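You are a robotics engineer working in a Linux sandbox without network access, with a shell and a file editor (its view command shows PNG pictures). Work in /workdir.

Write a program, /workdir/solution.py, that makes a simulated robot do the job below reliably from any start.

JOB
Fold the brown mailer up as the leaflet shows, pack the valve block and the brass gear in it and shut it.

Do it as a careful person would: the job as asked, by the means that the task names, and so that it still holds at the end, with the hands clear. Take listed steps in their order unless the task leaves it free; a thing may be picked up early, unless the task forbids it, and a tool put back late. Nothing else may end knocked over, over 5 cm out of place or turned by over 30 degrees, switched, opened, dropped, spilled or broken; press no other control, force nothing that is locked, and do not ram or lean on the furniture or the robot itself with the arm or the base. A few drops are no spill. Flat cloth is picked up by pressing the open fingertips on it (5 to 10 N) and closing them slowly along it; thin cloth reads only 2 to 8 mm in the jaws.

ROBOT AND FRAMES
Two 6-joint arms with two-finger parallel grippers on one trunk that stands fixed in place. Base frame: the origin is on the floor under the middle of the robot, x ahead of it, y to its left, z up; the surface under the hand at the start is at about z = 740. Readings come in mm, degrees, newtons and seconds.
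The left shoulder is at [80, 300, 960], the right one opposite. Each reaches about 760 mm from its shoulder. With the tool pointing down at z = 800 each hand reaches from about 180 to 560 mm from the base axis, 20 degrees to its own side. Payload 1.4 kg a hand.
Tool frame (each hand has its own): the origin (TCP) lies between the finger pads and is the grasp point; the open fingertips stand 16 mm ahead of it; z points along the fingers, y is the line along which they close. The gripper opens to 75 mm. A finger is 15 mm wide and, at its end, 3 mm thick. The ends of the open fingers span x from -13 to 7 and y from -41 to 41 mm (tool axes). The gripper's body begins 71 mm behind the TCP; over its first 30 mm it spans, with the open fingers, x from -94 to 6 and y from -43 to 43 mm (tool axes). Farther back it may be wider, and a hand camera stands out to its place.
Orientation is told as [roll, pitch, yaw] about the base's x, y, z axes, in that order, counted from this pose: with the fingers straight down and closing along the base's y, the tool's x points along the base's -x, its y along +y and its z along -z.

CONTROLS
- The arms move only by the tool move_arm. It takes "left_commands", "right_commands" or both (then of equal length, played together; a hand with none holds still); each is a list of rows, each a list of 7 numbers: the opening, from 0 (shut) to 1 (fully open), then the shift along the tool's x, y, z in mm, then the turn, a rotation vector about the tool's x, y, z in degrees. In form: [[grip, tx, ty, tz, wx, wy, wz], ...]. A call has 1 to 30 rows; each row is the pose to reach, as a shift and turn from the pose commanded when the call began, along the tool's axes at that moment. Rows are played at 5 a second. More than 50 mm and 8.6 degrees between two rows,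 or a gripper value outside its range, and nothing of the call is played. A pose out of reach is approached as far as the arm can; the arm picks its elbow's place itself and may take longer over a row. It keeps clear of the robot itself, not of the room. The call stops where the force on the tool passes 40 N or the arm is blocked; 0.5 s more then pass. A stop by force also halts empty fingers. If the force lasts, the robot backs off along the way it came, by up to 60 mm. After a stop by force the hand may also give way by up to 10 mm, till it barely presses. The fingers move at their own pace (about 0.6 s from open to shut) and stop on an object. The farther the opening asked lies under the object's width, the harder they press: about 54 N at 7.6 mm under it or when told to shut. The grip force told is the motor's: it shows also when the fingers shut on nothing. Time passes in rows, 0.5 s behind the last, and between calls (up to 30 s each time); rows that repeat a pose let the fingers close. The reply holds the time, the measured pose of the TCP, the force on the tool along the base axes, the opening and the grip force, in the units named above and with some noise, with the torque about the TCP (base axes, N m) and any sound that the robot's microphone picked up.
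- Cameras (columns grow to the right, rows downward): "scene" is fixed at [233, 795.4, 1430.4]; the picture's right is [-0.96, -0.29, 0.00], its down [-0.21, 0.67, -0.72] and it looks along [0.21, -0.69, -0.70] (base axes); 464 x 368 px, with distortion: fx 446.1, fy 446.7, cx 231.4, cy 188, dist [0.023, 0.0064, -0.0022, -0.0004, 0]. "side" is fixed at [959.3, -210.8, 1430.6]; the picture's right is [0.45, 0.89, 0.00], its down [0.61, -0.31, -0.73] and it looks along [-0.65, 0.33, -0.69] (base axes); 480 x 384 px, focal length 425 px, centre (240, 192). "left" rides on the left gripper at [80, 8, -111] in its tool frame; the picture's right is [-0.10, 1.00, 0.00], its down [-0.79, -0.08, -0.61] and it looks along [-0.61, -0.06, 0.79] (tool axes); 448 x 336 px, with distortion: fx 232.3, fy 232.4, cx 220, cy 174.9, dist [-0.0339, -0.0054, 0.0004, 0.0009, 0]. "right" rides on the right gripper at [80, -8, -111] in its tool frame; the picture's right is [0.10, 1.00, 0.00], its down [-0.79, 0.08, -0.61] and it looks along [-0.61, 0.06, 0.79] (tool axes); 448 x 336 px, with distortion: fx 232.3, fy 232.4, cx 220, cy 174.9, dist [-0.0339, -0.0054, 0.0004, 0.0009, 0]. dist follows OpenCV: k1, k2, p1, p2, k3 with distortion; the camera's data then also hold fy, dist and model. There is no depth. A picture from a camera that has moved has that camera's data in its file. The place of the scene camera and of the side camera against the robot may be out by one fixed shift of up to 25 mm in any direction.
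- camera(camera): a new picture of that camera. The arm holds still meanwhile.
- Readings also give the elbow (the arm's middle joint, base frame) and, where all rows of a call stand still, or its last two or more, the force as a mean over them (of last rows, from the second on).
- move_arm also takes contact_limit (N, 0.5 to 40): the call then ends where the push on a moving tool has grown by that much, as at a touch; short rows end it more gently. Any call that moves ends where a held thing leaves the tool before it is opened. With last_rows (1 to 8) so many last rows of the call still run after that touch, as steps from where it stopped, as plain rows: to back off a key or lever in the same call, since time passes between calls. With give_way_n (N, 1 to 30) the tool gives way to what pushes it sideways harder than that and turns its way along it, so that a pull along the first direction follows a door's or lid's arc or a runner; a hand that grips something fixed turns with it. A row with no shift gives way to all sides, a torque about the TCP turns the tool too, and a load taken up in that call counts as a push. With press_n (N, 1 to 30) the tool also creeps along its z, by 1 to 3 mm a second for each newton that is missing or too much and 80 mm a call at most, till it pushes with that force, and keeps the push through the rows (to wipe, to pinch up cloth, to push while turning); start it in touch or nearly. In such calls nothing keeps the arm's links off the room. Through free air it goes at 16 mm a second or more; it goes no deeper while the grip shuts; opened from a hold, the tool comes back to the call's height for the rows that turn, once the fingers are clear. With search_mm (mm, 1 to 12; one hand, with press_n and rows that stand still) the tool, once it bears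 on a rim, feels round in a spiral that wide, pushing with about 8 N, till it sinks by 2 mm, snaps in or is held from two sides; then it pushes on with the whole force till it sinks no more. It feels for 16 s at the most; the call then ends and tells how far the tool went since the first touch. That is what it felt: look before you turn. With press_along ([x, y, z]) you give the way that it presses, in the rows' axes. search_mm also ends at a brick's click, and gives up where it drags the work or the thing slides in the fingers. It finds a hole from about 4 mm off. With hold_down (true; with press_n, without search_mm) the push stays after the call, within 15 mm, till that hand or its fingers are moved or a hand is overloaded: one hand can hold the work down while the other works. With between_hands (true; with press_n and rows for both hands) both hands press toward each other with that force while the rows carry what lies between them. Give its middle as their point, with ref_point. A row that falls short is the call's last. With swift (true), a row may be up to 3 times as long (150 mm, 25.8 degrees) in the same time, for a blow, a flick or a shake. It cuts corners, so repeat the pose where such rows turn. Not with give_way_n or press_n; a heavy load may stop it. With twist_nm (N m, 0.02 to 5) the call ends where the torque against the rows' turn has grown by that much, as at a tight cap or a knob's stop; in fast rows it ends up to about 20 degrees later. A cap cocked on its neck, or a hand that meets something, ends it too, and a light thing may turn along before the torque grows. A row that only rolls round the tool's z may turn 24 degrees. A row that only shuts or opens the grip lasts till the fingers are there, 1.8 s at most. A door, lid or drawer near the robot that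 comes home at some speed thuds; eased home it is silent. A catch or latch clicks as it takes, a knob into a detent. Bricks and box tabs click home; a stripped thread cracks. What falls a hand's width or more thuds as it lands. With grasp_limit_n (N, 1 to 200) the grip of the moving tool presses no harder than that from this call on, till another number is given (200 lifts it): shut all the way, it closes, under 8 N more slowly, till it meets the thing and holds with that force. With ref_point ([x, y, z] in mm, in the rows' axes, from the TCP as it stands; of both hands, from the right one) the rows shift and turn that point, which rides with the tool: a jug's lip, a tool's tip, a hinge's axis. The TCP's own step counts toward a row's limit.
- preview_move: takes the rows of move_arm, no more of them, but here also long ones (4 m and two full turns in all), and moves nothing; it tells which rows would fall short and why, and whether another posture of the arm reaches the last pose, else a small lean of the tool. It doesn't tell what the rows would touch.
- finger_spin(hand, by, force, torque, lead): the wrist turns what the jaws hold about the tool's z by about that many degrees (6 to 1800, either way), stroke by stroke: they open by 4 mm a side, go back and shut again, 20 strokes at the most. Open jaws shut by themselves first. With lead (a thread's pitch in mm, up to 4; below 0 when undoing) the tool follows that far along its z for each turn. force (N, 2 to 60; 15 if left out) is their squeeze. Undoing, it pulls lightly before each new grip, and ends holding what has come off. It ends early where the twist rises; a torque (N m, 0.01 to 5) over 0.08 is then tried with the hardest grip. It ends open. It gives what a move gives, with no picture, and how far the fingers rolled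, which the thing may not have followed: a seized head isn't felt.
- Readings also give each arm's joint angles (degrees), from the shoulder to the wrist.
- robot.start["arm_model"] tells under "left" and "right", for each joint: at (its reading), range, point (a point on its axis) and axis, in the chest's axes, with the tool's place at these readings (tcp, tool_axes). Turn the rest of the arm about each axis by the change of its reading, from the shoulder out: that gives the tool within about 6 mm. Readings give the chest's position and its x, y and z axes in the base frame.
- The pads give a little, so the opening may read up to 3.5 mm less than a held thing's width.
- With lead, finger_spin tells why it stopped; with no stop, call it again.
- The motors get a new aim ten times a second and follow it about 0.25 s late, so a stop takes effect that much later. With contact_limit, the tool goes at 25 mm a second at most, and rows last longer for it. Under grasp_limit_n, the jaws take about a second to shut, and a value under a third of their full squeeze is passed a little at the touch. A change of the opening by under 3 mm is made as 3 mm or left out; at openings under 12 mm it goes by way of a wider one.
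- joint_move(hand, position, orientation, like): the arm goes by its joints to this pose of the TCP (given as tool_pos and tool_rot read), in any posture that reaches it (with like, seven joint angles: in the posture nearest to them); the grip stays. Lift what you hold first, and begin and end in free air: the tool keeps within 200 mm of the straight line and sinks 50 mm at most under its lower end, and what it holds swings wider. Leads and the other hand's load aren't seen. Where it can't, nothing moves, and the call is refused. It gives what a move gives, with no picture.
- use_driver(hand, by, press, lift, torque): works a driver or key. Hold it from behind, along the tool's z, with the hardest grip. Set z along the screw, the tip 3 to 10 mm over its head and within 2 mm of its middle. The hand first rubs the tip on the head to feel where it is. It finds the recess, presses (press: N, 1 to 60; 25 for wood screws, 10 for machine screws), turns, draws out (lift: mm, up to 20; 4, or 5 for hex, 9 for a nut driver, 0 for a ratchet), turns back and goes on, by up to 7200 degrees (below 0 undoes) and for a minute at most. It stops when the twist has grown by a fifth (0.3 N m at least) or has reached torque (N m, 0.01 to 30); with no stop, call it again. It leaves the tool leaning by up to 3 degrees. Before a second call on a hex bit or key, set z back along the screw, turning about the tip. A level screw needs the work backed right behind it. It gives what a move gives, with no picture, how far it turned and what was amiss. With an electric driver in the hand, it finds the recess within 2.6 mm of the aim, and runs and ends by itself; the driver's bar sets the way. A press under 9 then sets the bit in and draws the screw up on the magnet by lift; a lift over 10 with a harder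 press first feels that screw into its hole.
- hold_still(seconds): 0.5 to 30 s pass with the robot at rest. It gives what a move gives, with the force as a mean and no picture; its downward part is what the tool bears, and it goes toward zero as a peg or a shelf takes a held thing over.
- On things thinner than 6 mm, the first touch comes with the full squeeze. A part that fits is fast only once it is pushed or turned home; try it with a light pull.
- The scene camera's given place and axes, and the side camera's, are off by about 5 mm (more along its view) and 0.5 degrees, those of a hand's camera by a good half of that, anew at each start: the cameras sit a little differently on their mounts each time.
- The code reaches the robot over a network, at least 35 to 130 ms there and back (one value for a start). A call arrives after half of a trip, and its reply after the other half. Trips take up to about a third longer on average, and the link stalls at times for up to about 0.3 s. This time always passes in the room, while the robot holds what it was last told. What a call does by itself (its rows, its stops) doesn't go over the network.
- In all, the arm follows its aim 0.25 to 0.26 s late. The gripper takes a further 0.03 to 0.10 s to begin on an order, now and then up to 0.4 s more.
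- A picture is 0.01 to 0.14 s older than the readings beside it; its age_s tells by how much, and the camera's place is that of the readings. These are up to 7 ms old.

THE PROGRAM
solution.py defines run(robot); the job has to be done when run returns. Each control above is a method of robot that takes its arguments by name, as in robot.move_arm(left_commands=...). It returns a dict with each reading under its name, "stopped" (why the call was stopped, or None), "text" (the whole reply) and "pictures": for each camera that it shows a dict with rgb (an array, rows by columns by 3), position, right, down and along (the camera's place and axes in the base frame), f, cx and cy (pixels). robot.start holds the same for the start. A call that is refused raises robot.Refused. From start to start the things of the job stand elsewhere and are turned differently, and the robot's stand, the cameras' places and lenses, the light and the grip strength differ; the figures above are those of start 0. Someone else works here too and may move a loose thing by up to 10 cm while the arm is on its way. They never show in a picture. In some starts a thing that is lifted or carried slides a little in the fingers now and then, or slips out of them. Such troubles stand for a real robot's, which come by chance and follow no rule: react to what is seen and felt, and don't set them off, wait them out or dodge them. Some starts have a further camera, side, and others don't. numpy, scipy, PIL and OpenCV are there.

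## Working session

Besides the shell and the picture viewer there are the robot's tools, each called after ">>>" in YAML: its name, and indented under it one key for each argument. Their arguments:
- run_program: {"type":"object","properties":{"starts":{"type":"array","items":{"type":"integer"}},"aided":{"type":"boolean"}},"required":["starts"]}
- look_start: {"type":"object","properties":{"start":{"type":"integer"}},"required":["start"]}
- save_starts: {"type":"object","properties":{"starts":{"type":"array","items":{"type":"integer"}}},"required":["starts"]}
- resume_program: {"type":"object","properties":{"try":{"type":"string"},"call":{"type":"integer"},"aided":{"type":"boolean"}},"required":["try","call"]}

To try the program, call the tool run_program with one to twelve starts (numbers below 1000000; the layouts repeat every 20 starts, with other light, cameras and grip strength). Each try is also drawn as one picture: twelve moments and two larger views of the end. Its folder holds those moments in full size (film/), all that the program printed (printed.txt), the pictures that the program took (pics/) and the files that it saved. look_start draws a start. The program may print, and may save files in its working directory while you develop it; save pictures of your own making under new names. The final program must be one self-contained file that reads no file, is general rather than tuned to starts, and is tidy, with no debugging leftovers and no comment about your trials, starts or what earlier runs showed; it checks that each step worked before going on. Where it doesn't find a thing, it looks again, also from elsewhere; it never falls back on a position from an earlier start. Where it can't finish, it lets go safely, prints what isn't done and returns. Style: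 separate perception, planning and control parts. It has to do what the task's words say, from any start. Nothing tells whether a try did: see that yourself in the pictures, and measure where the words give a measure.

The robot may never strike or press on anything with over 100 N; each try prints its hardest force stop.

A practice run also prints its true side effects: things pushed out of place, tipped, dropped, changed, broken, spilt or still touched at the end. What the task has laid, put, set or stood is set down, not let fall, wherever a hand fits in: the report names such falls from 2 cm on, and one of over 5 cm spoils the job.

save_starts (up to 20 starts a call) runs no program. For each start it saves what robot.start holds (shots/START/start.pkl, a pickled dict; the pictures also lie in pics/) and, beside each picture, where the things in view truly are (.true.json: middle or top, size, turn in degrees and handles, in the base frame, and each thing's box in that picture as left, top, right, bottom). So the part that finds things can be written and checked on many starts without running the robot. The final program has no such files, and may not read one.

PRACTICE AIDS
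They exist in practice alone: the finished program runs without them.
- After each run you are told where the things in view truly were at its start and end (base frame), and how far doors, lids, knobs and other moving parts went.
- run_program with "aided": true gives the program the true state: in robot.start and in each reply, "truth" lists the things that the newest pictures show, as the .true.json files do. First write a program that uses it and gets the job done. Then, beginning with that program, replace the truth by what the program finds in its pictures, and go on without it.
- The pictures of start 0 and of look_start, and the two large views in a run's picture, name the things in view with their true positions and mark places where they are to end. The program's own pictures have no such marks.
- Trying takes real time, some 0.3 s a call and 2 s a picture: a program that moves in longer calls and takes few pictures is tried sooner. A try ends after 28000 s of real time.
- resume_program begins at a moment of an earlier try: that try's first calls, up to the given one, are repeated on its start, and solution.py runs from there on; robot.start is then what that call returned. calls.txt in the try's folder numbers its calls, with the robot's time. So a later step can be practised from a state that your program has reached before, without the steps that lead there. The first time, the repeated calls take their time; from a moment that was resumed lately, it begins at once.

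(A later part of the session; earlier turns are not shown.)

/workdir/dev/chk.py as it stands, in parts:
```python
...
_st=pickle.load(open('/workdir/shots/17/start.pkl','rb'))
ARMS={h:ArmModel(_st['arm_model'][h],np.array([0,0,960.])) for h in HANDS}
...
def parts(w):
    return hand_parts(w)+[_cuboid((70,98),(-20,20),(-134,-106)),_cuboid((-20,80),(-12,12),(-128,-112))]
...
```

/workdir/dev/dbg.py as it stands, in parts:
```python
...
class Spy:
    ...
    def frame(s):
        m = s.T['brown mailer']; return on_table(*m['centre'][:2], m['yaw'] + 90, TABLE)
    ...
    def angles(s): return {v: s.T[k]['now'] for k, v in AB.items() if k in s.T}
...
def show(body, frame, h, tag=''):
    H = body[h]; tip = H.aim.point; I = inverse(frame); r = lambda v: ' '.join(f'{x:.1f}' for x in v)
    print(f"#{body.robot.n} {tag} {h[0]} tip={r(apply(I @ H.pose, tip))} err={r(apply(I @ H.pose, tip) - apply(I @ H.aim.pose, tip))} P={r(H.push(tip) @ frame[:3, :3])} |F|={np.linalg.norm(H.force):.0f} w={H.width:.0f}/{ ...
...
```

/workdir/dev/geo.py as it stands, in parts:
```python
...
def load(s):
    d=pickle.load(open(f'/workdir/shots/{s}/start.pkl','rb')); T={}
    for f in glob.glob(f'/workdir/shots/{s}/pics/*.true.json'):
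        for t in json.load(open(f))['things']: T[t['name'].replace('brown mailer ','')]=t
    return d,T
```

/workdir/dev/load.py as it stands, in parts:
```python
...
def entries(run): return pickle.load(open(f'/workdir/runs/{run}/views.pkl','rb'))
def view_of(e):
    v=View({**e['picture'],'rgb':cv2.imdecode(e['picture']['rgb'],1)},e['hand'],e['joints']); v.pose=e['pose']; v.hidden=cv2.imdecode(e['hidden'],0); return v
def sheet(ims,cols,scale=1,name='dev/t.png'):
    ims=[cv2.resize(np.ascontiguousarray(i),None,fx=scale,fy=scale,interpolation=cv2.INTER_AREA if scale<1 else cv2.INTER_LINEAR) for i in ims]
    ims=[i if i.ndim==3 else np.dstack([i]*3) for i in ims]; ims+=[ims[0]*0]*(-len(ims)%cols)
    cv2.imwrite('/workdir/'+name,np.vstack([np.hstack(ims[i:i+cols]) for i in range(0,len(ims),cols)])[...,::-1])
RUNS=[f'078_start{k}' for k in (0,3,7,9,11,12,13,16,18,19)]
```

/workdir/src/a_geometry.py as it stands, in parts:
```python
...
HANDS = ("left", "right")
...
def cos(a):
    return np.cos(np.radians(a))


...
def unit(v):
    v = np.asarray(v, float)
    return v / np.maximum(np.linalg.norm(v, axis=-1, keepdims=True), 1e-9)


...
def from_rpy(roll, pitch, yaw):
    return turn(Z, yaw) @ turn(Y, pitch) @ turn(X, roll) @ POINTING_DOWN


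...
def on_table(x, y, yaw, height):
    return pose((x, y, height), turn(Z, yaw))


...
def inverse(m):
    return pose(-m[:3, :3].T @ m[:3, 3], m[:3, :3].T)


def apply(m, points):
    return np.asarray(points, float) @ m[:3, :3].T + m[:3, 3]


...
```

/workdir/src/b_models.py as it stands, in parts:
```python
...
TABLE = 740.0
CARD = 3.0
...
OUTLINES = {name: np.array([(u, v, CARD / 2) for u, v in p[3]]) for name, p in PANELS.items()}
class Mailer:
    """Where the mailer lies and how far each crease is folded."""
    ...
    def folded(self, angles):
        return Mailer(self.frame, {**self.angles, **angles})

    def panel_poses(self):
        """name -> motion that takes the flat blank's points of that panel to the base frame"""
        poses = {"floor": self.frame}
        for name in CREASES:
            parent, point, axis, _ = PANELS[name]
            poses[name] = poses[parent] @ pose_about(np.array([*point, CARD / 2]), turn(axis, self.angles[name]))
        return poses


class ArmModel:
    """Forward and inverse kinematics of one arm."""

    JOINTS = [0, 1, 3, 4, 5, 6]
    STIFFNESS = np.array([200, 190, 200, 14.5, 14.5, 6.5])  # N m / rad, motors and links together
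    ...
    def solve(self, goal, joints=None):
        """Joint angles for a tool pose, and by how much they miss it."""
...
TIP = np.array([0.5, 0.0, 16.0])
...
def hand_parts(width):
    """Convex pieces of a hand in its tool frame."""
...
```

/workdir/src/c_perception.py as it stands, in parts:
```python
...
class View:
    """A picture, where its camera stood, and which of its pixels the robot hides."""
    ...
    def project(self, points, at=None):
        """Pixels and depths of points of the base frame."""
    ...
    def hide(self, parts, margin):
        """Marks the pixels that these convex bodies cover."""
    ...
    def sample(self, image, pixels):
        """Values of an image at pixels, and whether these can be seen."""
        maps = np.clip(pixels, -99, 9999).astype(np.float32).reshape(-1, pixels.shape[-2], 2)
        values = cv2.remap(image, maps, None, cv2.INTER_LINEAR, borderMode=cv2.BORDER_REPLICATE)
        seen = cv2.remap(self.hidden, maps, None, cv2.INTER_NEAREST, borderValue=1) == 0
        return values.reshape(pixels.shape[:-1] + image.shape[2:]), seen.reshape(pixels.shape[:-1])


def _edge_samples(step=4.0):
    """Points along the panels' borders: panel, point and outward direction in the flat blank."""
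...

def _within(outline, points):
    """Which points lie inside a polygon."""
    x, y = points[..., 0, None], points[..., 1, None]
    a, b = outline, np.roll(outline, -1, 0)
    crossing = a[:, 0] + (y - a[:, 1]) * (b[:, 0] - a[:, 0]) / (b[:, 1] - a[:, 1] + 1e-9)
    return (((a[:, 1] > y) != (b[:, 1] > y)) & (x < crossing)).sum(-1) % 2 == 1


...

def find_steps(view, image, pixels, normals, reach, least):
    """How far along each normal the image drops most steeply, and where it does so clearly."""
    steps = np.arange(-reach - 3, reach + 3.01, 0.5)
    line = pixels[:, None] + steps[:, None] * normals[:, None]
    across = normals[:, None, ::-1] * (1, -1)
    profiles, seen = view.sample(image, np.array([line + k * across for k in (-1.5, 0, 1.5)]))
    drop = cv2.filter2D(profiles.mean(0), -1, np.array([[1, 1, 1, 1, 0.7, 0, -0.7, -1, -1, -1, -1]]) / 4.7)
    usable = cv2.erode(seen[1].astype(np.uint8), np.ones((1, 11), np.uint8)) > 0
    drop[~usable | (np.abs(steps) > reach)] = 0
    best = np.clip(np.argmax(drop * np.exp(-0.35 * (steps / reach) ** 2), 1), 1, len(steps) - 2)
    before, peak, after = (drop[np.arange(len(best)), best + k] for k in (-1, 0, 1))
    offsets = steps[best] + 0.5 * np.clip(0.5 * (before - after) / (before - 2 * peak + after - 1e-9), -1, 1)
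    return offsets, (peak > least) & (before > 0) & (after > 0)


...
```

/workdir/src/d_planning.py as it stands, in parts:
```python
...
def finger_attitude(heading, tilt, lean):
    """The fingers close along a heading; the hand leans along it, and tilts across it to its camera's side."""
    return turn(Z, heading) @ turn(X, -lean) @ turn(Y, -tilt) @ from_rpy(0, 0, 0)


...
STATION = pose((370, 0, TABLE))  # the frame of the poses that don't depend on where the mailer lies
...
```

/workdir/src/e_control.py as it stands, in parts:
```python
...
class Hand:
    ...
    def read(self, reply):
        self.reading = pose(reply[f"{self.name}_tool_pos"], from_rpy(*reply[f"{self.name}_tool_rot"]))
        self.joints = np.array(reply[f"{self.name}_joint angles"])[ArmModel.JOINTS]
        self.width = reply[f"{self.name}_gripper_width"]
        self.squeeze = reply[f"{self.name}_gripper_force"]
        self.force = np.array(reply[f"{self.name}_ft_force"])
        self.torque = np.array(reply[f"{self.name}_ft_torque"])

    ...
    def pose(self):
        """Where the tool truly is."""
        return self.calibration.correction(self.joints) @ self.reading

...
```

```bash
cd /workdir && cat dev/dbg.py dev/seq.py dev/chk.py dev/dry.py dev/load.py dev/design.py dev/build.sh dev/x18.py dev/x16.py dev/mont.py
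```

```text
# ---------------------------------------------------------------- development helpers
import pickle, base64, time, traceback
np.set_printoptions(precision=1, suppress=True, linewidth=200)
AB = {'front wall': 'front', 'back wall': 'back', 'lid': 'lid', 'tuck flap': 'tuck'}
for _h in HANDS:
    AB.update({f'{_h} front ear': f'{_h} front ear', f'{_h} back ear': f'{_h} back ear', f'{_h} outer wall': f'{_h} outer',
               f'{_h} wall top': f'{_h} rim', f'{_h} inner wall': f'{_h} inner', f'{_h} lid wing': f'{_h} wing'})
def short(n): return ''.join(x[0] for x in n.split()) if ' ' in n else n[0].upper()
class Spy:
    verbose = False; seen = None
    def diff(s):
        f = s.fine(); now = dict(x=f[0, 3], y=f[1, 3], yaw=yaw_of(f), tilt=s.T['brown mailer']['tilt'], **{short(k): v for k, v in s.angles().items()})
        if s.seen is None: s.seen = now
        ch = {k: v for k, v in now.items() if abs(v - s.seen.get(k, 0)) > (1.5 if k in ('x', 'y', 'yaw') else 2.5)}
        if ch:
            st = [f'{f.name}:{f.lineno}' for f in traceback.extract_stack() if f.name not in ('move', 'travel', '<module>', 'call', 'diff', '_send', 'follow', 'run', 'grip')]
            print(f'  ~{s.n} {st[-1]}', ' '.join(f'{k}={v:.0f}' for k, v in ch.items())); s.seen = {**s.seen, **ch}
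    def __init__(s, robot, n=0):
        s.r = robot; s.start = robot.start; s.Refused = robot.Refused; s.n = n; s.T = {}; s.fresh = set(); s.last = dict(robot.start); s.take(robot.start)
    def take(s, r):
        s.last.update(r)
        for t in r.get('truth', []): s.T[t['name'].replace('brown mailer ', '')] = t
        if 'truth' in r: s.fresh = {AB.get(t['name'].replace('brown mailer ', '')) for t in r['truth']}
    def __getattr__(s, name):
        def call(**kw):
            if name != 'preview_move' or True: s.n += 1
            r = getattr(s.r, name)(**kw); s.take(r)
            extra = {k: v for k, v in r.items() if not k.startswith(('left_', 'right_', 'chest', 'truth', 'pict', 'text', 'time', 'stopped', 'taken', 'left joints', 'right joints'))}
            if extra or r.get('stopped'): print(f'#{s.n} EXTRA', str(extra)[:200], r.get('stopped'))
            if Spy.verbose and 'brown mailer' in s.T: s.diff()
            return r
        return call
    def frame(s):
        m = s.T['brown mailer']; return on_table(*m['centre'][:2], m['yaw'] + 90, TABLE)
    def fine(s):
        A, B = [(0, 0)], [s.T['brown mailer']['centre'][:2]]
        for k, p in (('front wall', (-56.5, 0)), ('back wall', (56.5, 0)), ('left outer wall', (0, 98.2)), ('right outer wall', (0, -98.2))):
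            if k in s.T and np.linalg.norm(apply(s.frame(), (*p, 0))[:2] - s.T[k]['pivot'][:2]) < 4: A.append(p); B.append(s.T[k]['pivot'][:2])
        if len(A) < 3: return s.frame()
        a, b = np.array(A) @ (1, 1j), np.array(B) @ (1, 1j); r = ((b - b.mean()) * (a - a.mean()).conj()).sum(); r /= abs(r); c = b.mean() - r * a.mean()
        return on_table(c.real, c.imag, np.degrees(np.angle(r)), TABLE)
    def boxed(s): return s.angles().get('right inner', 0) > 80 and s.angles().get('right outer', 0) > 85
    def angles(s): return {v: s.T[k]['now'] for k, v in AB.items() if k in s.T}
    def state(s):
        m = s.T.get('brown mailer')
        if not m: return ''
        f = s.fine()
        return f"{f[0,3]:.1f} {f[1,3]:.1f} y{yaw_of(f):.1f} t{m['tilt']} " + ' '.join(f"{short(k)}={v:.0f}{'' if k in s.fresh else '?'}" for k, v in s.angles().items() if abs(v) >= 1.5 and not (s.boxed() and k not in ('lid', 'tuck') and 87 < v < 92.5))
def show(body, frame, h, tag=''):
    H = body[h]; tip = H.aim.point; I = inverse(frame); r = lambda v: ' '.join(f'{x:.1f}' for x in v)
    print(f"#{body.robot.n} {tag} {h[0]} tip={r(apply(I @ H.pose, tip))} err={r(apply(I @ H.pose, tip) - apply(I @ H.aim.pose, tip))} P={r(H.push(tip) @ frame[:3, :3])} |F|={np.linalg.norm(H.force):.0f} w={H.width:.0f}/{H.squeeze:.0f} | {body.robot.state()}")
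def save(name, body, **more):
    import sys, types
    m = types.ModuleType('sol'); m.__dict__.update(globals()); sys.modules['sol'] = m
    for v in list(globals().values()):
        if isinstance(v, type) and v.__module__ == __name__: v.__module__ = 'sol'
    spy = body.robot; body.robot = None
    pickle.dump(dict(body=body, n=spy.n, T=spy.T, **more), open(f'{name}.pkl', 'wb')); body.robot = spy
    print('SAVED', name, spy.n)
def restore(robot):
    import io
    class U(pickle.Unpickler):
        def find_class(s, m, n): return globals()[n] if m == 'sol' else super().find_class(m, n)
    d = U(io.BytesIO(base64.b64decode(STATE))).load(); spy = Spy(robot, d['n']); spy.T = {**d['T'], **spy.T}; d['body'].robot = spy
    for H in d['body'].hands.values(): H.read(robot.start)
    return d
def truly(job, look=True):
    spy = job.body.robot
    if look: job.body.look('scene'); job.body.wait()
    job.mailer = Mailer(job.G @ spy.fine(), spy.angles()); print(f'#{spy.n}', spy.state())
def sh(job, h, tag=''): show(job.body, job.mailer.frame, h, tag)
def keep(name, job): save(name, job.body, F=job.mailer.frame, G=job.G, holds=job.holds)
def resume(robot):
    d = restore(robot); job = Job(d['body'], Mailer(d['F'], d['body'].robot.angles())); job.G = d.get('G'); job.holds = d.get('holds', {})
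    return job
LOG = []
_look = Body.look
def _logged_look(body, camera):
    view = _look(body, camera); spy = body.robot; png = lambda a: cv2.imencode('.png', a)[1]
    if isinstance(spy, Spy) and camera in HANDS and 'brown mailer' in spy.T:
        LOG.append(dict(n=spy.n, hand=camera, joints=view.joints, pose=view.pose, hidden=png(view.hidden), picture={**spy.last['pictures'][camera], 'rgb': png(view.rgb)},
                        frame=spy.fine(), angles=spy.angles(), fresh=set(spy.fresh), items={k: spy.T.get(k) for k in ('valve block', 'brass gear')}, errors={h: body[h].calibration.errors for h in HANDS}))
    return view
Body.look = _logged_look
def run(robot):
    try: main(robot)
    except Exception: print(traceback.format_exc()[-700:])
    finally: pickle.dump(LOG, open('views.pkl', 'wb'))
PARK = Way(pose((260, 430, 950), from_rpy(0, 0, 0)), OPENING)
def survey_poses(hand, frame):
    out = []
    for lean, swing, spin, dist, at in ((5, 0, 0, 260, (40, 30)), (45, 0, 0, 260, (60, 40)), (50, 10, -70, 240, (30, 40)), (25, -30, 80, 250, (30, 50)), (35, 60, -10, 250, (30, 40)), (5, 0, -110, 250, (40, 30))):
        out.append(Way(looking_at(np.array([*at, 0.]), dist, attitude(lean, swing, spin)), OPENING))
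    return placed(hand, pose(frame[:3, 3]), out)
def begin(robot):
    body = Body(Spy(robot)); spy = body.robot
    body.follow({h: placed(h, np.eye(4), [PARK]) for h in HANDS}, step=40)
    body.look('scene'); F = spy.frame(); S = []
    for h in HANDS:
        for p in survey_poses(h, F):
            if p.pose[2, 3] < 800: p.pose[2, 3] = 800
            try: body.jump(h, p)
            except Trouble as t: print(str(t)[:90]); continue
            s = Sighting(body.look(h), F, 0)
            if s.good: S.append(s)
        body.jump(h, placed(h, np.eye(4), [PARK])[0])
    cal, (F2,) = calibrate({h: body[h].calibration for h in HANDS}, [F], S)
    for h in HANDS: body[h].calibration = cal[h]
    body.look('scene'); body.wait()
    job = Job(body, Mailer(F2)); job.G = F2 @ inverse(spy.fine()); print('sightings', len(S), 'G', motion_vector(inverse(spy.fine()) @ F2))
    return job
def back1(job, see):
    grip = lambda u: {h: fingertip_at((u, 135, 3.5), attitude(15, 15)) for h in HANDS}
    job.rest(*HANDS); job.drag(on_table(np.clip(job.mailer.frame[0, 3], 295, 350), 0, 0, TABLE), grip(10)); job.rest(*HANDS); see()
    job.hold('right', holding(15, 15, 35, 22))
    job.lift_edge('left', BACK_EAR, 58); see(left_back_ear=27)
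    job.lift_by_ear_root('left'); see(back=24)
    job.push_lid('left', job.mailer.angles['back'], 85); job.let_go('right'); job.rest(*HANDS); see(back=42)
    job.drag(on_table(362, 0, 0, TABLE), grip(-15)); job.rest(*HANDS); see()
def front(job, see):
    job.rest('left'); job.travel('right', withdrawn(HOLDING_IN_LINE, 90).shifted((-30, 0, 20))); job.hold('right', HOLDING_IN_LINE, 16); see()
    job.lift_edge('left', FRONT, 80); see(front=38)
    job.push_front_wall('left', job.mailer.angles['front']); see(front=90, left_front_ear=-48, right_front_ear=-48)
    job.rest('left'); job.let_go('right')
def back2(job, see):
    job.rest(*HANDS); job.hold('right', HOLDING_OUTSIDE, 16)
    job.push_lid('left', job.mailer.angles['back'], 118); job.let_go('right'); job.rest(*HANDS); see(back=60)
def ears(job, see):
    for hand in HANDS:
        job.rest(hand); job.travel(OTHER[hand], withdrawn(HOLDING_ASIDE, 120).shifted(30 * Y)); job.hold(OTHER[hand], HOLDING_ASIDE, 14)
        for wall in ('back', 'front'):
            job.fold_ear(hand, wall); see(**{f'{hand}_{wall}_ear': 90}); job.rest(hand)
        if hand == 'right': job.nudge_front_wall(hand); job.rest(hand); see(front=90)
        job.let_go(OTHER[hand])
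def left_side(job, see):
    job.rest('left'); job.travel('right', withdrawn(HOLDING_ASIDE, 120).shifted(30 * Y)); job.hold('right', HOLDING_ASIDE, 14)
    job.lift_edge('left', SIDE_WALL, 48); job.let_go('right'); see(left_outer=12, left_rim=10)
    job.travel('right', job.here('right').shifted((0, 30, 50))); job.hold_back_wall('right')
    job.raise_side('left'); job.turn_back_wall('right', 90); job.roll_side('left'); job.seat_side('left')
def right_side(job, see):
    job.hold_side('left'); job.release('right'); job.rest('right'); see()
    job.lift_edge('right', SIDE_WALL, 48); see(right_outer=12, right_rim=10)
    job.raise_side('right'); job.roll_side('right'); job.seat_side('right')
def wings(job, see):
    for hand in HANDS:
        job.rest(*HANDS); job.hold_front_wall(OTHER[hand]); see()
        job.fold_wing(hand); job.rest(hand); job.release(OTHER[hand]); see(**{f'{hand}_wing': 90})
    job.rest(*HANDS)
def packing(job, see, items):
    for hand, frame, width in items[::-1]:
        job.pack(hand, frame, width, (2, 32)); job.rest(hand); see()
def closing(job, see):
    job.bend_tuck('left'); see(tuck=34); job.shut('left'); job.rest('left'); see()
import sys,glob,pickle
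sys.path.insert(0,'/workdir/dev')
for f in sorted(glob.glob('/workdir/src/[a-z]_*.py')): exec(open(f).read())
from scipy.spatial import ConvexHull
np.set_printoptions(precision=1,suppress=True,linewidth=220)
_st=pickle.load(open('/workdir/shots/17/start.pkl','rb'))
ARMS={h:ArmModel(_st['arm_model'][h],np.array([0,0,960.])) for h in HANDS}
GRID={}
for n,o in OUTLINES.items():
    g=np.stack(np.meshgrid(np.arange(-120,290,2.5),np.arange(-232,233,2.5),[1.5]),-1).reshape(-1,3)
    GRID[n]=np.vstack([g[_within(o,g)],o,EDGE_POINT[EDGE_PANEL==list(OUTLINES).index(n)]])
def parts(w):
    return hand_parts(w)+[_cuboid((70,98),(-20,20),(-134,-106)),_cuboid((-20,80),(-12,12),(-128,-112))]
_H={}
def hulls(w):
    w=round(w)
    if w not in _H: _H[w]=[ConvexHull(p).equations for p in parts(w)]
    return _H[w]
def short(n): return ''.join(x[0] for x in n.split()) if ' ' in n else n
def clear(T,w,M,lim=6):
    out={}
    for n,P in M.panel_poses().items():
        q=apply(inverse(T)@P,GRID[n]); q=q[np.linalg.norm(q-[0,0,-70],axis=1)<175]
        if len(q):
            D=np.array([(q@e[:,:3].T+e[:,3]).max(1).min() for e in hulls(w)])-1.5
            if D.min()<lim: out[short(n)]=f"{D.min():.0f}@{'abcdABCDpyWKS'[D.argmin()]}"
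    return out
def report(hand,way,M,tag='',q=None):
    T,w=way[:2]; a=ARMS[hand]; q,e=a.solve(T,q); P=np.vstack([apply(T,p) for p in parts(w)])
    far=apply(inverse(T),P)[:,2]<-20
    m=np.minimum(q-a.range[:,0],a.range[:,1]-q)
    pts=a.chain(q)[1]; low=P[P[:,2]<870]
    print(f"{tag:>8} miss={e:.0f} q={q.round().astype(int)} marg={m.min():.0f}(j{m.argmin()}) low={P[far,2].min()-740:.0f} xmin={low[:,0].min(initial=999):.0f} xmax={P[:,0].max():.0f}",' '.join(f'{k}:{v}' for k,v in clear(T,w,M).items()))
    return q
def apart(a,b):
    """least gap between two hands (ways in the base frame)"""
    from scipy.spatial import Delaunay
    best=(999,)
    for x,y in ((a,b),(b,a)):
        for i,p in enumerate(parts(x.opening)):
            t=np.linspace(0,1,7)[:,None,None,None]; pts=(p[:,None]*t+p[None]*(1-t)).reshape(-1,3)
            q=apply(inverse(y.pose)@x.pose,pts)
            for j,e in enumerate(hulls(y.opening)):
                best=min(best,((q@e[:,:3].T+e[:,3]).max(1).min().round(),'abcdABCDpyWKS'[i],'abcdABCDpyWKS'[j]))
    return best
exec(open('/workdir/dev/chk.py').read())
class FakeRobot:
    Refused=RuntimeError; start=_st
class FakeBody(Body):
    job=None; quiet=False
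    def __init__(s):
        Body.__init__(s,FakeRobot()); s.k=0
        for h in HANDS: s[h].aim=placed(h,STATION,[REST])[0]
    def follow(s,paths,step=10.,spin=5.,**o):
        import traceback
        rows=s._rows(paths,min(step,12),spin); worst={}; s.k+=1
        for i,row in enumerate(rows):
            for h,w in row.items():
                if len(rows)>1 and np.allclose(w.pose,s[h].aim.pose): continue
                H=s[h]; H.aim=w; q,e=H.model.solve(w.pose,H.aimed_joints); H.aimed_joints=H.joints=q; H.reading=w.pose; H.width=w.opening
                P=np.vstack([apply(w.pose,p) for p in parts(w.opening)]); far=apply(inverse(w.pose),P)[:,2]<-20
                m={'reach':(-e,-1),'joint':(np.minimum(q-H.model.range[:,0],H.model.range[:,1]-q).min(),8),'table':(P[far,2].min()-740,12),'shelf':(P[P[:,2]<870][:,0].min(initial=999)-175,8)}
                if step>20:
                    m.update({k+v[-2:]:(float(v[:-2]),10) for k,v in clear(w.pose,w.opening,s.job.mailer,10).items()})
                o=s[OTHER[h]].aim
                if i%2==0 and np.linalg.norm(o.pose[:3,3]-w.pose[:3,3])<260: m['hands']=(apart(w,o)[0],20)
                for k,(v,lim) in m.items():
                    k=h[0]+':'+k.split('@')[0]
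                    if v<lim and v<worst.get(k,(999,))[0]: worst[k]=(round(v),f'{i+1}/{len(rows)}')
        st=[f'{f.name}:{f.lineno}' for f in traceback.extract_stack()[:-1] if f.name not in ('move','travel','<module>')]
        if worst: print(s.k,'>'.join(st[-2:]),'T' if step>20 else 'w',worst)
    def wait(s,*a): pass
def dry(x0=365,y=0,yaw=0,**angles):
    b=FakeBody(); j=Job(b,Mailer(on_table(x0,y,yaw,TABLE))); b.job=j; j.note(**angles); j.trace=lambda *a:None
    for h in HANDS: b[h].aimed_joints=b[h].model.solve(b[h].aim.pose)[0]
    return j
exec(open('/workdir/dev/chk.py').read())
def entries(run): return pickle.load(open(f'/workdir/runs/{run}/views.pkl','rb'))
def view_of(e):
    v=View({**e['picture'],'rgb':cv2.imdecode(e['picture']['rgb'],1)},e['hand'],e['joints']); v.pose=e['pose']; v.hidden=cv2.imdecode(e['hidden'],0); return v
def sheet(ims,cols,scale=1,name='dev/t.png'):
    ims=[cv2.resize(np.ascontiguousarray(i),None,fx=scale,fy=scale,interpolation=cv2.INTER_AREA if scale<1 else cv2.INTER_LINEAR) for i in ims]
    ims=[i if i.ndim==3 else np.dstack([i]*3) for i in ims]; ims+=[ims[0]*0]*(-len(ims)%cols)
    cv2.imwrite('/workdir/'+name,np.vstack([np.hstack(ims[i:i+cols]) for i in range(0,len(ims),cols)])[...,::-1])
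RUNS=[f'078_start{k}' for k in (0,3,7,9,11,12,13,16,18,19)]
exec(open('/workdir/dev/chk.py').read())
rng=np.random.default_rng(1); A=ARMS['left']; pic=_st['pictures']['left']
v=View(pic); T0=pose(_st['left_tool_pos'],from_rpy(*_st['left_tool_rot'])); MOUNT=inverse(T0)@v.reported
v.hide([apply(T0,p) for p in hand_parts(75)[:-1]],7)
F=on_table(370,0,0,TABLE); E=EDGE_POINT[ON_RIM_OF_BLANK]; O=EDGE_OUTWARD[ON_RIM_OF_BLANK]
def fr(x): return on_table(370+x[12],x[13],x[14],TABLE)
def jac(f): 
    f0=f(np.zeros(15)); return np.array([(f(0.05*e)-f0)/.05 for e in np.eye(15)]).T
def info(T,q):
    rep=T@MOUNT; tot=np.zeros((15,15)); n=[]
    G=jac(lambda x: motion_vector(inverse(inverse(F)@Calibration(A).camera(q,rep))@inverse(fr(x))@Calibration(A,x[:12]).camera(q,rep)))
    for B in (on_table(300,100,-15,TABLE),on_table(370,-60,10,TABLE),on_table(400,120,0,TABLE)):
        P=apply(B,E); px,d=v.project(P,rep); ok=v.sample(v.light,px)[1]&(d>30); n.append(ok.sum())
        if ok.sum()<80: continue
        t=unit(v.project(P+np.cross(Z,O@B[:3,:3].T),rep)[0]-px)[ok]; nr=t[:,::-1]*(1,-1)
        J=np.array([((v.project(P[ok],rep@small_motion(.01*e))[0]-px[ok])*nr).sum(1)/.01 for e in np.eye(6)]).T
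        C=np.linalg.inv(J.T@J/1.5**2)+np.diag([.5,.5,.5,.15,.15,.15])**2
        tot+=G.T@np.linalg.inv(C)@G/3
    return tot,min(n)
W=[FRONT.on_edge(0),BACK_EAR.on_edge(0),SIDE_WALL.on_edge(0),ear_root_path()[3],at_front_wall(120),at_ear('front',90,-30),at_ear('front',90,90),at_ear('back',55,0),at_ear('back',50,90),at_side(10),at_side(180),on_rim(0),on_back_ear(45),at_wing(30),on_tuck(0),over_tuck(0),on_front_wall(0)]
JW=[]
for w in placed('left',F,W):
    q=A.solve(w.pose)[0]; JW.append(jac(lambda x: apply(inverse(fr(x))@Calibration(A,x[:12]).correction(q)@w.pose,w.point)))
JW=np.vstack(JW); prior=np.diag(1/np.r_[Calibration.SPREAD,100,100,100]**2)
def cost(I): return np.sqrt(np.einsum('ij,jk,ik->',JW,np.linalg.inv(I),JW)/len(W))
C=[]
while len(C)<500:
    p=(rng.integers(-18,16)*5*2//2,rng.integers(-4,56)*5,rng.integers(18,44)*5); a=(rng.integers(-26,14)*5,rng.integers(-4,9)*5,rng.integers(-7,13)*5)
    T=F@pose(p,finger_attitude(*a)); P=np.vstack([apply(T,x) for x in parts(75)])
    if P[:,2].min()<812 or P[P[:,2]<895][:,0].min(initial=999)<215 or P[:,0].max()>530 or P[:,1].min()<-110: continue
    q,e=A.solve(T)
    if e>.5 or np.minimum(q-A.range[:,0],A.range[:,1]-q).min()<10: continue
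    I,n=info(T,q)
    if n>=90: C.append((p,a,I,n,q))
T=F@pose((-75,260,200),finger_attitude(-62,5,0)); I0=prior+2*info(T,A.solve(T)[0])[0]; S=[]
print('rest only',cost(I0))
for k in range(7):
    S.append(min(range(len(C)),key=lambda i:cost(I0+sum(C[j][2] for j in S)+C[i][2]))); print(k,cost(I0+sum(C[j][2] for j in S)))
for _ in range(3):
    for k in range(7):
        S[k]=min((i for i in range(len(C)) if i not in S[:k]+S[k+1:]),key=lambda i:cost(I0+sum(C[j][2] for j in S[:k]+S[k+1:])+C[i][2]))
print(cost(I0+sum(C[j][2] for j in S)))
for i in sorted(S,key=lambda i:C[i][1]): print([int(x) for x in C[i][0]],[int(x) for x in C[i][1]],C[i][3],C[i][4].round())
#!/bin/bash
# dev/build.sh [experiment file] [state pickle]: builds solution.py
cd /workdir
cat src/[a-z]_*.py > solution.py
if [ -n "$1" ]; then
  cat dev/dbg.py >> solution.py
  if [ -n "$2" ]; then echo "STATE='$(base64 -w0 $2)'" >> solution.py; fi
  cat $1 >> solution.py
fi
python3 -c "import solution"
def main(robot):
    body = Body(Spy(robot)); job = Job(body, None); job.rest(*HANDS)
    for hand in HANDS:
        body.look(hand)
        for way in placed(hand, STATION, SURVEY + [OVERVIEW, REST]):
            body.move(hand, way, way, step=35, spin=7); body.look(hand)
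def main(robot):
    job = resume(robot); body = job.body; spy = body.robot; see = lambda **k: truly(job); see()
    job.crease_lid('left'); see(); keep('s18', job)
    job.shut('left'); job.rest('left'); see()
import sys,cv2,numpy as np,glob,os
def mont(files,out='/workdir/dev/t.png',cols=3,scale=1.0,label=True):
    ims=[]
    for f in files:
        im=cv2.imread(f) if isinstance(f,str) else f
        if scale!=1: im=cv2.resize(im,None,fx=scale,fy=scale,interpolation=cv2.INTER_CUBIC if scale>1 else cv2.INTER_AREA)
        if label and isinstance(f,str): cv2.putText(im,os.path.basename(f)[:-4],(3,14),0,.5,(0,255,255),1)
        ims.append(im)
    h=max(i.shape[0] for i in ims); w=max(i.shape[1] for i in ims); cols=min(cols,len(ims))
    M=np.zeros((h*((len(ims)+cols-1)//cols),w*cols,3),np.uint8)
    for k,i in enumerate(ims): M[k//cols*h:k//cols*h+i.shape[0],k%cols*w:k%cols*w+i.shape[1]]=i
    cv2.imwrite(out,M)
if __name__=='__main__':
    mont(sys.argv[3:],cols=int(sys.argv[1]),scale=float(sys.argv[2]))
```

```bash
cd /workdir && cat > dev/p1.py <<'E'
exec(open('/workdir/dev/load.py').read())
E=entries(sys.argv[1]); ims=[]
for e in E[:10]:
    v=view_of(e); im=v.rgb.copy(); im[cv2.morphologyEx(v.hidden,cv2.MORPH_GRADIENT,np.ones((3,3)))>0]=(0,255,255); ims.append(im)
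sheet(ims[:9],3,0.9)
E
python3 dev/p1.py 078_start12
```

```text
(no output)
```

View /workdir/dev/t.png

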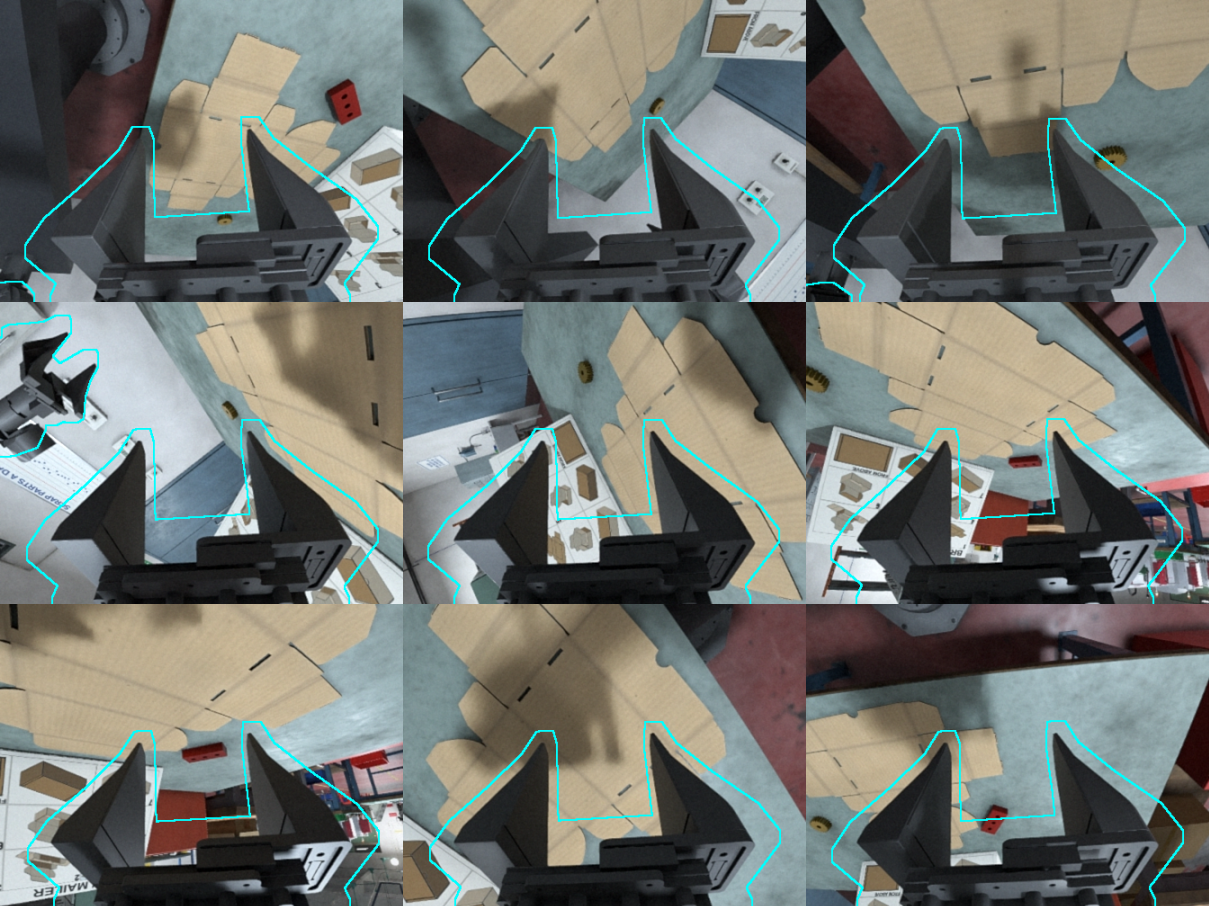

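```bash
cd /workdir && python3 - <<'E'
import re
s=open('src/c_perception.py').read()
old=s[s.index('def _within(outline, points):'):s.index('def find_steps(')]
new='''def _panel_map():
    """The flat blank at a pixel to the mm: each panel's number, counted from one."""
    labels = np.zeros((2 * MAP_MIDDLE,) * 2, np.uint8)
    for index, outline in enumerate(OUTLINES.values()):
        cv2.fillPoly(labels, [np.round(outline[:, 1::-1] + MAP_MIDDLE).astype(np.int32)], index + 1)
    return labels


def panel_at(points):
    """The number of the panel at points of the flat blank, or -1."""
    cells = np.clip(points[..., :2] + MAP_MIDDLE + 0.5, 0, 2 * MAP_MIDDLE - 1).astype(int)
    return PANEL_MAP[cells[..., 0], cells[..., 1]].astype(int) - 1


MAP_MIDDLE = 300
PANEL_MAP = _panel_map()
EDGE_PANEL, EDGE_POINT, EDGE_OUTWARD = _edge_samples()
ON_RIM_OF_BLANK = np.all([panel_at(EDGE_POINT + reach * EDGE_OUTWARD) < 0 for reach in (2, 5, 8)], 0)


def first_hits(poses, origin, rays):
    """Which panel each ray meets first (-1: none), and after how many mm."""
    rots, places = poses[:, :3, :3], poses[:, :3, 3]
    origins, rays = (origin - places)[:, None] @ rots, rays @ rots
    lengths = (CARD / 2 - origins[..., 2]) / np.where(np.abs(rays[..., 2]) < 1e-6, 1e-6, rays[..., 2])
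    met = panel_at(origins + lengths[..., None] * rays) == np.arange(len(poses))[:, None]
    lengths = np.where(met & (lengths > 0), lengths, np.inf)
    return np.where(met.any(0), lengths.argmin(0), -1), lengths.min(0)


def edge_points(poses):
    """The points along the panels' borders, in the base frame."""
    return np.einsum("nij,nj->ni", poses[EDGE_PANEL, :3, :3], EDGE_POINT) + poses[EDGE_PANEL, :3, 3]


class Edges:
    """The borders of the mailer's panels that a view should show."""

    def __init__(self, view, poses):
        rots, eye = poses[EDGE_PANEL, :3, :3], view.pose[:3, 3]
        points, faces = edge_points(poses), rots[:, :, 2]
        outward = np.einsum("nij,nj->ni", rots, EDGE_OUTWARD)
        rays, distance = unit(points - eye), np.linalg.norm(points - eye, axis=1)
        along = np.cross(faces, outward)
        across = np.cross(rays, along)
        extent = np.linalg.norm(across, axis=1)
        across = unit(across) * np.sign((across * outward).sum(1))[:, None]
        thickness = CARD / 2 * np.abs((across * faces).sum(1))
        self.shift = across * thickness[:, None]
        panel, length = first_hits(poses, eye, unit(np.vstack([points - 1.0 * outward, points + 5 * across]) - eye))
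        count = len(points)
        behind, gap = panel[count:], length[count:] - distance
        (pixels, ahead, aside), depth = view.project(points + self.shift + np.array([0 * along, along, across]))
        normals = unit(ahead - pixels)[:, ::-1] * (1, -1)
        normals *= np.sign(((aside - pixels) * normals).sum(1))[:, None]
        even = (behind >= 0) & (gap < 8) & (np.abs((poses[behind, :3, 2] * faces).sum(1)) > cos(20))
        shown = (length[:count] > distance - 4) & (gap > -10) & ~even & (depth[0] > 30) & view.sample(view.light, pixels)[1]
        self.index = np.flatnonzero(shown)
        self.pixels, self.normals, self.shift = pixels[shown], normals[shown], self.shift[shown]
        self.free, self.extent = behind[shown] < 0, extent[shown]
        self.rays = rays[shown]


'''
s=s.replace(old,new); open('src/c_perception.py','w').write(s)
s=open('src/b_models.py').read()
s=s.replace('''        return poses


class ArmModel''','''        return poses

    def stacked(self):
        return np.array(list(self.panel_poses().values()))


class ArmModel''');open('src/b_models.py','w').write(s)
s=open('dev/chk.py').read()
s=s.replace("g[_within(o,g)]","g[panel_at(g)==list(OUTLINES).index(n)]"); open('dev/chk.py','w').write(s)
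E
cat > dev/states.py <<'E'
def both(**k): return {f'{h} {n.replace("_"," ")}':a for h in HANDS for n,a in k.items()}
ST={}
a={}; 
def add(name,keys,**k):
    global a
    a={**a,**{n.replace('_',' '):v for n,v in k.items()}}; ST[name]=(dict(a),keys)
add('flat',['left back ear','back'],left_back_ear=27)
add('back24',['back','lid','left back ear'],back=24)
add('front38',['back','front'],back=42,front=38)
add('front92',['back','front','left front ear','left back ear'],back=57,front=92,left_front_ear=-38,right_front_ear=-38)
add('ears',['back','front','left front ear','left back ear','left outer'],back=42,**both(front_ear=90,back_ear=86))
add('side',['back','left outer','left rim'],left_outer=10,left_rim=10)
add('box',['left wing','lid','tuck'],back=90,front=90,**both(outer=90,rim=90,inner=90))
add('wings',['left wing','right wing','lid','tuck'],**both(wing=90),tuck=55)
add('lid',['lid','tuck'],lid=26,tuck=82)
add('shut',['lid'],lid=90,tuck=88)
E
cat > dev/design2.py <<'E'
exec(open('/workdir/dev/chk.py').read()); exec(open('/workdir/dev/states.py').read())
import copy,time
rng=np.random.default_rng(1); A=ARMS['left']; pic=_st['pictures']['left']
T0=pose(_st['left_tool_pos'],from_rpy(*_st['left_tool_rot'])); V={}
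for w in (0,75):
    v=View(pic); MOUNT=inverse(T0)@v.reported; v.hide([apply(T0,p) for p in hand_parts(w)[:-1]],5); V[w]=v
F=on_table(362,0,0,TABLE); PRE={}
for n,(ang,keys) in ST.items():
    M=Mailer(F,ang); P=edge_points(M.stacked())
    D=[(edge_points(Mailer(F@on_table(*e,0),ang).stacked())-P) for e in np.eye(3)]+[edge_points(M.folded({k:M.angles[k]+1}).stacked())-P for k in keys]
    PRE[n]=(M.stacked(),P,np.array(D))
ALL=np.vstack([p[1] for p in PRE.values()])
def infos(T,w):
    v=V[w]; v.pose=T@MOUNT; out={}
    for n,(S,P,D) in PRE.items():
        e=Edges(v,S); i=e.index
        if not len(i): out[n]=np.zeros((len(D),)*2); continue
        g=P[i]+e.rays*((740-P[i,2])/np.minimum(e.rays[:,2],-1e-3))[:,None]
        tb=(g[:,0]>230)&(g[:,0]<620)&(np.abs(g[:,1])<450)
        J=((v.project(P[i]+D[:,i])[0]-v.project(P[i])[0])*e.normals).sum(-1); W=np.where(e.free&tb,1,0.15)*e.extent
        out[n]=(J*W)@J.T/4**2
    return out
def errs(I): return {n:np.sqrt(np.diag(np.linalg.inv(I[n]+np.eye(len(I[n]))/20**2))) for n in I}
def cost(I): return np.sqrt(np.mean([(e[:2]**2).sum()+(2*e[2])**2+((e[3:]/2.5)**2).sum() for e in errs(I).values()]))
def ok(p,a):
    T=STATION@pose(p,finger_attitude(*a)); P=np.vstack([apply(T,x) for x in parts(75)])
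    if P[:,2].min()<880 or P[:,0].min()<190 or P[:,0].max()>500: return
    if np.linalg.norm(ALL-apply(T,TIP),axis=1).min()<95: return
    q,e=A.solve(T)
    if e>.5 or np.minimum(q-A.range[:,0],A.range[:,1]-q).min()<6: return
    return T
if __name__=='__main__':
    C=[]; t=time.time()
    while time.time()-t<150:
        if len(C)<300: p=(rng.integers(-30,10)*5,rng.integers(30,64)*5,rng.integers(30,66)*5); a=(rng.integers(-24,-3)*5,rng.integers(0,10)*5,rng.integers(-4,5)*5); w=rng.choice([0,75])
        else:
            _,p,a,w,_=sorted(C,key=lambda c:c[0])[rng.integers(0,12)]; p=tuple(np.add(p,5*rng.integers(-3,4,3))); a=tuple(np.add(a,rng.integers(-6,7,3)))
            if p[1]<YMIN if (YMIN:=int(sys.argv[1])) else 0: continue
        if p[1]<int(sys.argv[1]): continue
        T=ok(p,a)
        if T is not None: I=infos(T,w); C.append((cost(I),p,a,w,I))
    C.sort(key=lambda c:c[0]); print(len(C))
    for c in C[:4]+[c for c in C if c[3]!=C[0][3]][:2]: print(round(c[0],2),np.array(c[1]),np.array(c[2]),c[3])
    for n,e in errs(C[0][4]).items(): print(n,e)
E
(python3 dev/design2.py 150 > /tmp/a1 &  python3 dev/design2.py 230 > /tmp/a2; wait); cat /tmp/a1; head -7 /tmp/a2
```

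```text
3118
2.29 [ 15 215 215] [-24   6   4] 0
2.3 [ 15 215 220] [-20   2   6] 0
2.31 [ 10 195 235] [-11   0  11] 0
2.31 [ -5 190 230] [-11   5  11] 0
2.72 [-10 185 230] [-25  15 -20] 75
2.8 [-55 155 245] [-55  15   5] 75
flat [0.5 0.8 0.2 2.7 0.8]
back24 [0.5 0.8 0.2 2.8 5.5 2.7]
front38 [0.6 0.8 0.2 1.1 1.6]
front92 [0.5 0.8 0.2 0.9 1.2 1.7 2.4]
ears [0.5 0.8 0.2 1.1 1.2 5.7 4.6 2.4]
side [0.4 1.  0.2 1.1 3.8 6.6]
box [0.4 0.5 0.3 2.1 0.6 3.4]
wings [0.4 0.5 0.3 4.1 4.3 0.5 2.6]
lid [0.4 0.6 0.3 0.4 4.1]
shut [0.3 0.6 0.3 0.9]
3136
2.39 [ 30 230 230] [-39  11 -10] 0
2.39 [ 15 230 220] [-30   8  -1] 0
2.39 [ 25 230 225] [-35  10  -4] 0
2.39 [ 35 230 225] [-38  12  -7] 0
2.84 [ 15 265 285] [-30  10  -5] 75
2.88 [  5 265 270] [-24   8  -5] 75
```

```bash
cd /workdir && cat > dev/design3.py <<'E'
__name__='x'
exec(open('/workdir/dev/design2.py').read())
I0=infos(ok((15,220,215),(-26,7,0)),0); print(cost(I0))
plus=lambda I:{n:I[n]+I0[n] for n in I}
C=[]; t=time.time(); Y0=int(sys.argv[1])
while time.time()-t<100:
    if len(C)<300: p=(rng.integers(-30,-7)*5,rng.integers(20,70)*5,rng.integers(30,66)*5); a=(rng.integers(-24,-3)*5,rng.integers(0,10)*5,rng.integers(-4,5)*5)
    else:
        _,p,a,_=sorted(C,key=lambda c:c[0])[rng.integers(0,12)]; p=tuple(np.add(p,5*rng.integers(-3,4,3))); a=tuple(np.add(a,rng.integers(-6,7,3)))
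    if p[1]<Y0 or p[0]>-40 or p[2]<190: continue
    T=ok(p,a)
    if T is not None: I=plus(infos(T,0)); C.append((cost(I),p,a,I))
C.sort(key=lambda c:c[0]); print(len(C))
for c in C[:4]: print(round(c[0],2),np.array(c[1]),np.array(c[2]))
for n,e in errs(C[0][3]).items(): print(n,e)
for p,a in (((-60,300,200),(-45,10,0)),((-60,290,210),(-45,20,0)),((-75,260,200),(-62,5,0))): print(p,a,cost(plus(infos(STATION@pose(p,finger_attitude(*a)),0))))
E
(python3 dev/design3.py 100 > /tmp/a1 &  python3 dev/design3.py 260 > /tmp/a2; wait); head -6 /tmp/a1; cat /tmp/a2
```

```text
2.356348588619821
1991
1.5 [-40 175 190] [-123   13   11]
1.51 [-50 175 190] [-117   10   14]
1.51 [-40 180 195] [-123   14   12]
1.51 [-40 175 190] [-124   10   10]
2.356348588619821
1906
1.57 [-40 260 205] [-123    8   11]
1.58 [-45 260 205] [-122    8   12]
1.58 [-45 260 200] [-121    6   12]
1.59 [-45 260 205] [-123    8    8]
flat [0.4 0.6 0.2 1.6 0.7]
back24 [0.4 0.6 0.2 1.7 3.8 1.6]
front38 [0.5 0.5 0.2 0.9 1.2]
front92 [0.4 0.6 0.2 0.8 0.8 1.4 1.5]
ears [0.4 0.6 0.2 1.  0.8 4.5 3.4 1.2]
side [0.4 0.7 0.2 1.  1.4 2.6]
box [0.3 0.4 0.2 1.  0.3 2.3]
wings [0.3 0.4 0.2 4.3 3.6 0.3 1.6]
lid [0.3 0.5 0.2 0.4 1.9]
shut [0.3 0.4 0.2 0.7]
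(-60, 300, 200) (-45, 10, 0) 2.117137763707484
(-60, 290, 210) (-45, 20, 0) 1.9464496837285603
(-75, 260, 200) (-62, 5, 0) 2.0888223021856485
```

```bash
cd /workdir && cat > dev/p2.py <<'E'
exec(open('/workdir/dev/load.py').read())
np.set_printoptions(precision=2)
g=np.stack(np.meshgrid(np.arange(-200,330,6.),np.arange(-290,291,6.),[1.5]),-1).reshape(-1,3)
D=cv2.distanceTransform((PANEL_MAP==0).astype(np.uint8),2,3); Din=cv2.distanceTransform(cv2.morphologyEx((PANEL_MAP>0).astype(np.uint8),cv2.MORPH_CLOSE,np.ones((5,5))),2,3)
c=np.clip(g[:,:2]+300,0,599).astype(int); ins=Din[c[:,0],c[:,1]]>25; out=(D[c[:,0],c[:,1]]>25)&(g[:,0]>-40)&(g[:,0]<200)
for r in RUNS:
    E=entries(r); s=r[4:]
    for h in (0,10):
        A=[];B=[];I={'valve block':[],'brass gear':[]}
        for e in E[h:h+10]:
            v=view_of(e); L=np.log(v.rgb.astype(np.float32)+10); C=np.dstack([L[...,0]-L[...,1],L[...,1]-L[...,2],L.mean(2)])
            px,d=v.project(apply(e['frame'],g)); val,ok=v.sample(C,px); ok&=d>30
            if (ok&ins).sum()>50: A.append(np.median(val[ok&ins],0))
            if (ok&out).sum()>50: B.append(np.median(val[ok&out],0))
        s+=f' | card {np.mean(A,0)}±{np.std(A,0)} tab {np.median(B,0)}'
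    print(s)
E
python3 dev/p2.py; python3 -c "
import json;print(json.dumps(json.load(open('/workdir/shots/12/pics/'+[f for f in __import__('os').listdir('/workdir/shots/12/pics') if 'scene' in f and 'true' in f][0])))[:100])"; ls shots/12 shots/12/pics; python3 - <<'E'
import json,glob
for k in range(20):
    T={}
    for f in glob.glob(f'/workdir/shots/{k}/pics/*.true.json'):
        d=json.load(open(f)); d=d if isinstance(d,list) else d.get('things',d.get('truth'))
        for t in d: T[t['name']]=t
    if k==0: print([ (n,{a:b for a,b in t.items() if a!='box'}) for n,t in T.items() if 'mailer' not in n])
E
```

```text
start0 | card [0.09 0.22 5.14]±[0.   0.   0.05] tab [-0.14  0.03  5.03] | card [0.07 0.2  5.17]±[0.   0.   0.03] tab [-0.15  0.01  5.06]
start3 | card [0.13 0.23 5.05]±[0.01 0.01 0.24] tab [-0.1   0.04  5.02] | card [0.08 0.21 5.24]±[0.   0.   0.08] tab [-0.13  0.01  5.16]
start7 | card [0.13 0.28 5.09]±[0.   0.   0.13] tab [-0.1   0.08  4.99] | card [0.15 0.26 4.97]±[0.   0.   0.12] tab [-0.07  0.06  4.85]
start9 | card [0.11 0.23 5.  ]±[0.01 0.01 0.16] tab [-0.12  0.04  4.85] | card [0.14 0.23 5.15]±[0.   0.   0.06] tab [-0.08  0.04  4.95]
start11 | card [0.12 0.27 4.95]±[0.01 0.01 0.2 ] tab [-0.11  0.07  4.88] | card [0.15 0.28 5.1 ]±[0.  0.  0.1] tab [-0.07  0.07  4.95]
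start12 | card [0.08 0.17 5.13]±[0.   0.01 0.07] tab [-0.14 -0.01  4.96] | card [0.1  0.21 5.2 ]±[0.   0.   0.04] tab [-0.13  0.02  5.02]
start13 | card [0.12 0.24 5.03]±[0.   0.01 0.12] tab [-0.11  0.04  4.95] | card [0.11 0.25 5.03]±[0.   0.   0.07] tab [-0.12  0.05  5.  ]
start16 | card [0.11 0.24 4.8 ]±[0.  0.  0.3] tab [-0.11  0.05  4.92] | card [0.13 0.25 5.02]±[0.   0.   0.12] tab [-0.09  0.05  5.  ]
start18 | card [0.14 0.27 5.19]±[0.  0.  0.1] tab [-0.07  0.08  5.09] | card [0.17 0.27 5.18]±[0.   0.   0.04] tab [-0.05  0.09  4.98]
start19 | card [0.13 0.28 5.1 ]±[0.   0.   0.18] tab [-0.1   0.1   4.93] | card [0.1  0.27 5.14]±[0.   0.   0.05] tab [-0.11  0.07  5.  ]
{"time_s": 0.0, "things": [{"name": "brown mailer", "centre": [424.0, 66.0, 741.0], "size": [196.0, 
shots/12:
pics
start.pkl

shots/12/pics:
000_left.json
000_left.png
000_left.true.json
000_right.json
000_right.png
000_right.true.json
000_scene.json
000_scene.png
000_scene.true.json
000_side.json
000_side.png
000_side.true.json
[('valve block', {'name': 'valve block', 'centre': [412.0, 461.0, 748.0], 'size': [80.0, 36.0, 17.0], 'yaw': -143.0, 'tilt': 0, 'foot_top_z': [740.0, 757.0]}), ('brass gear', {'name': 'brass gear', 'centre': [374.0, -187.0, 748.0], 'size': [48.0, 47.0, 16.0], 'yaw': -106.0, 'tilt': 0, 'foot_top_z': [740.0, 756.0]})]
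```

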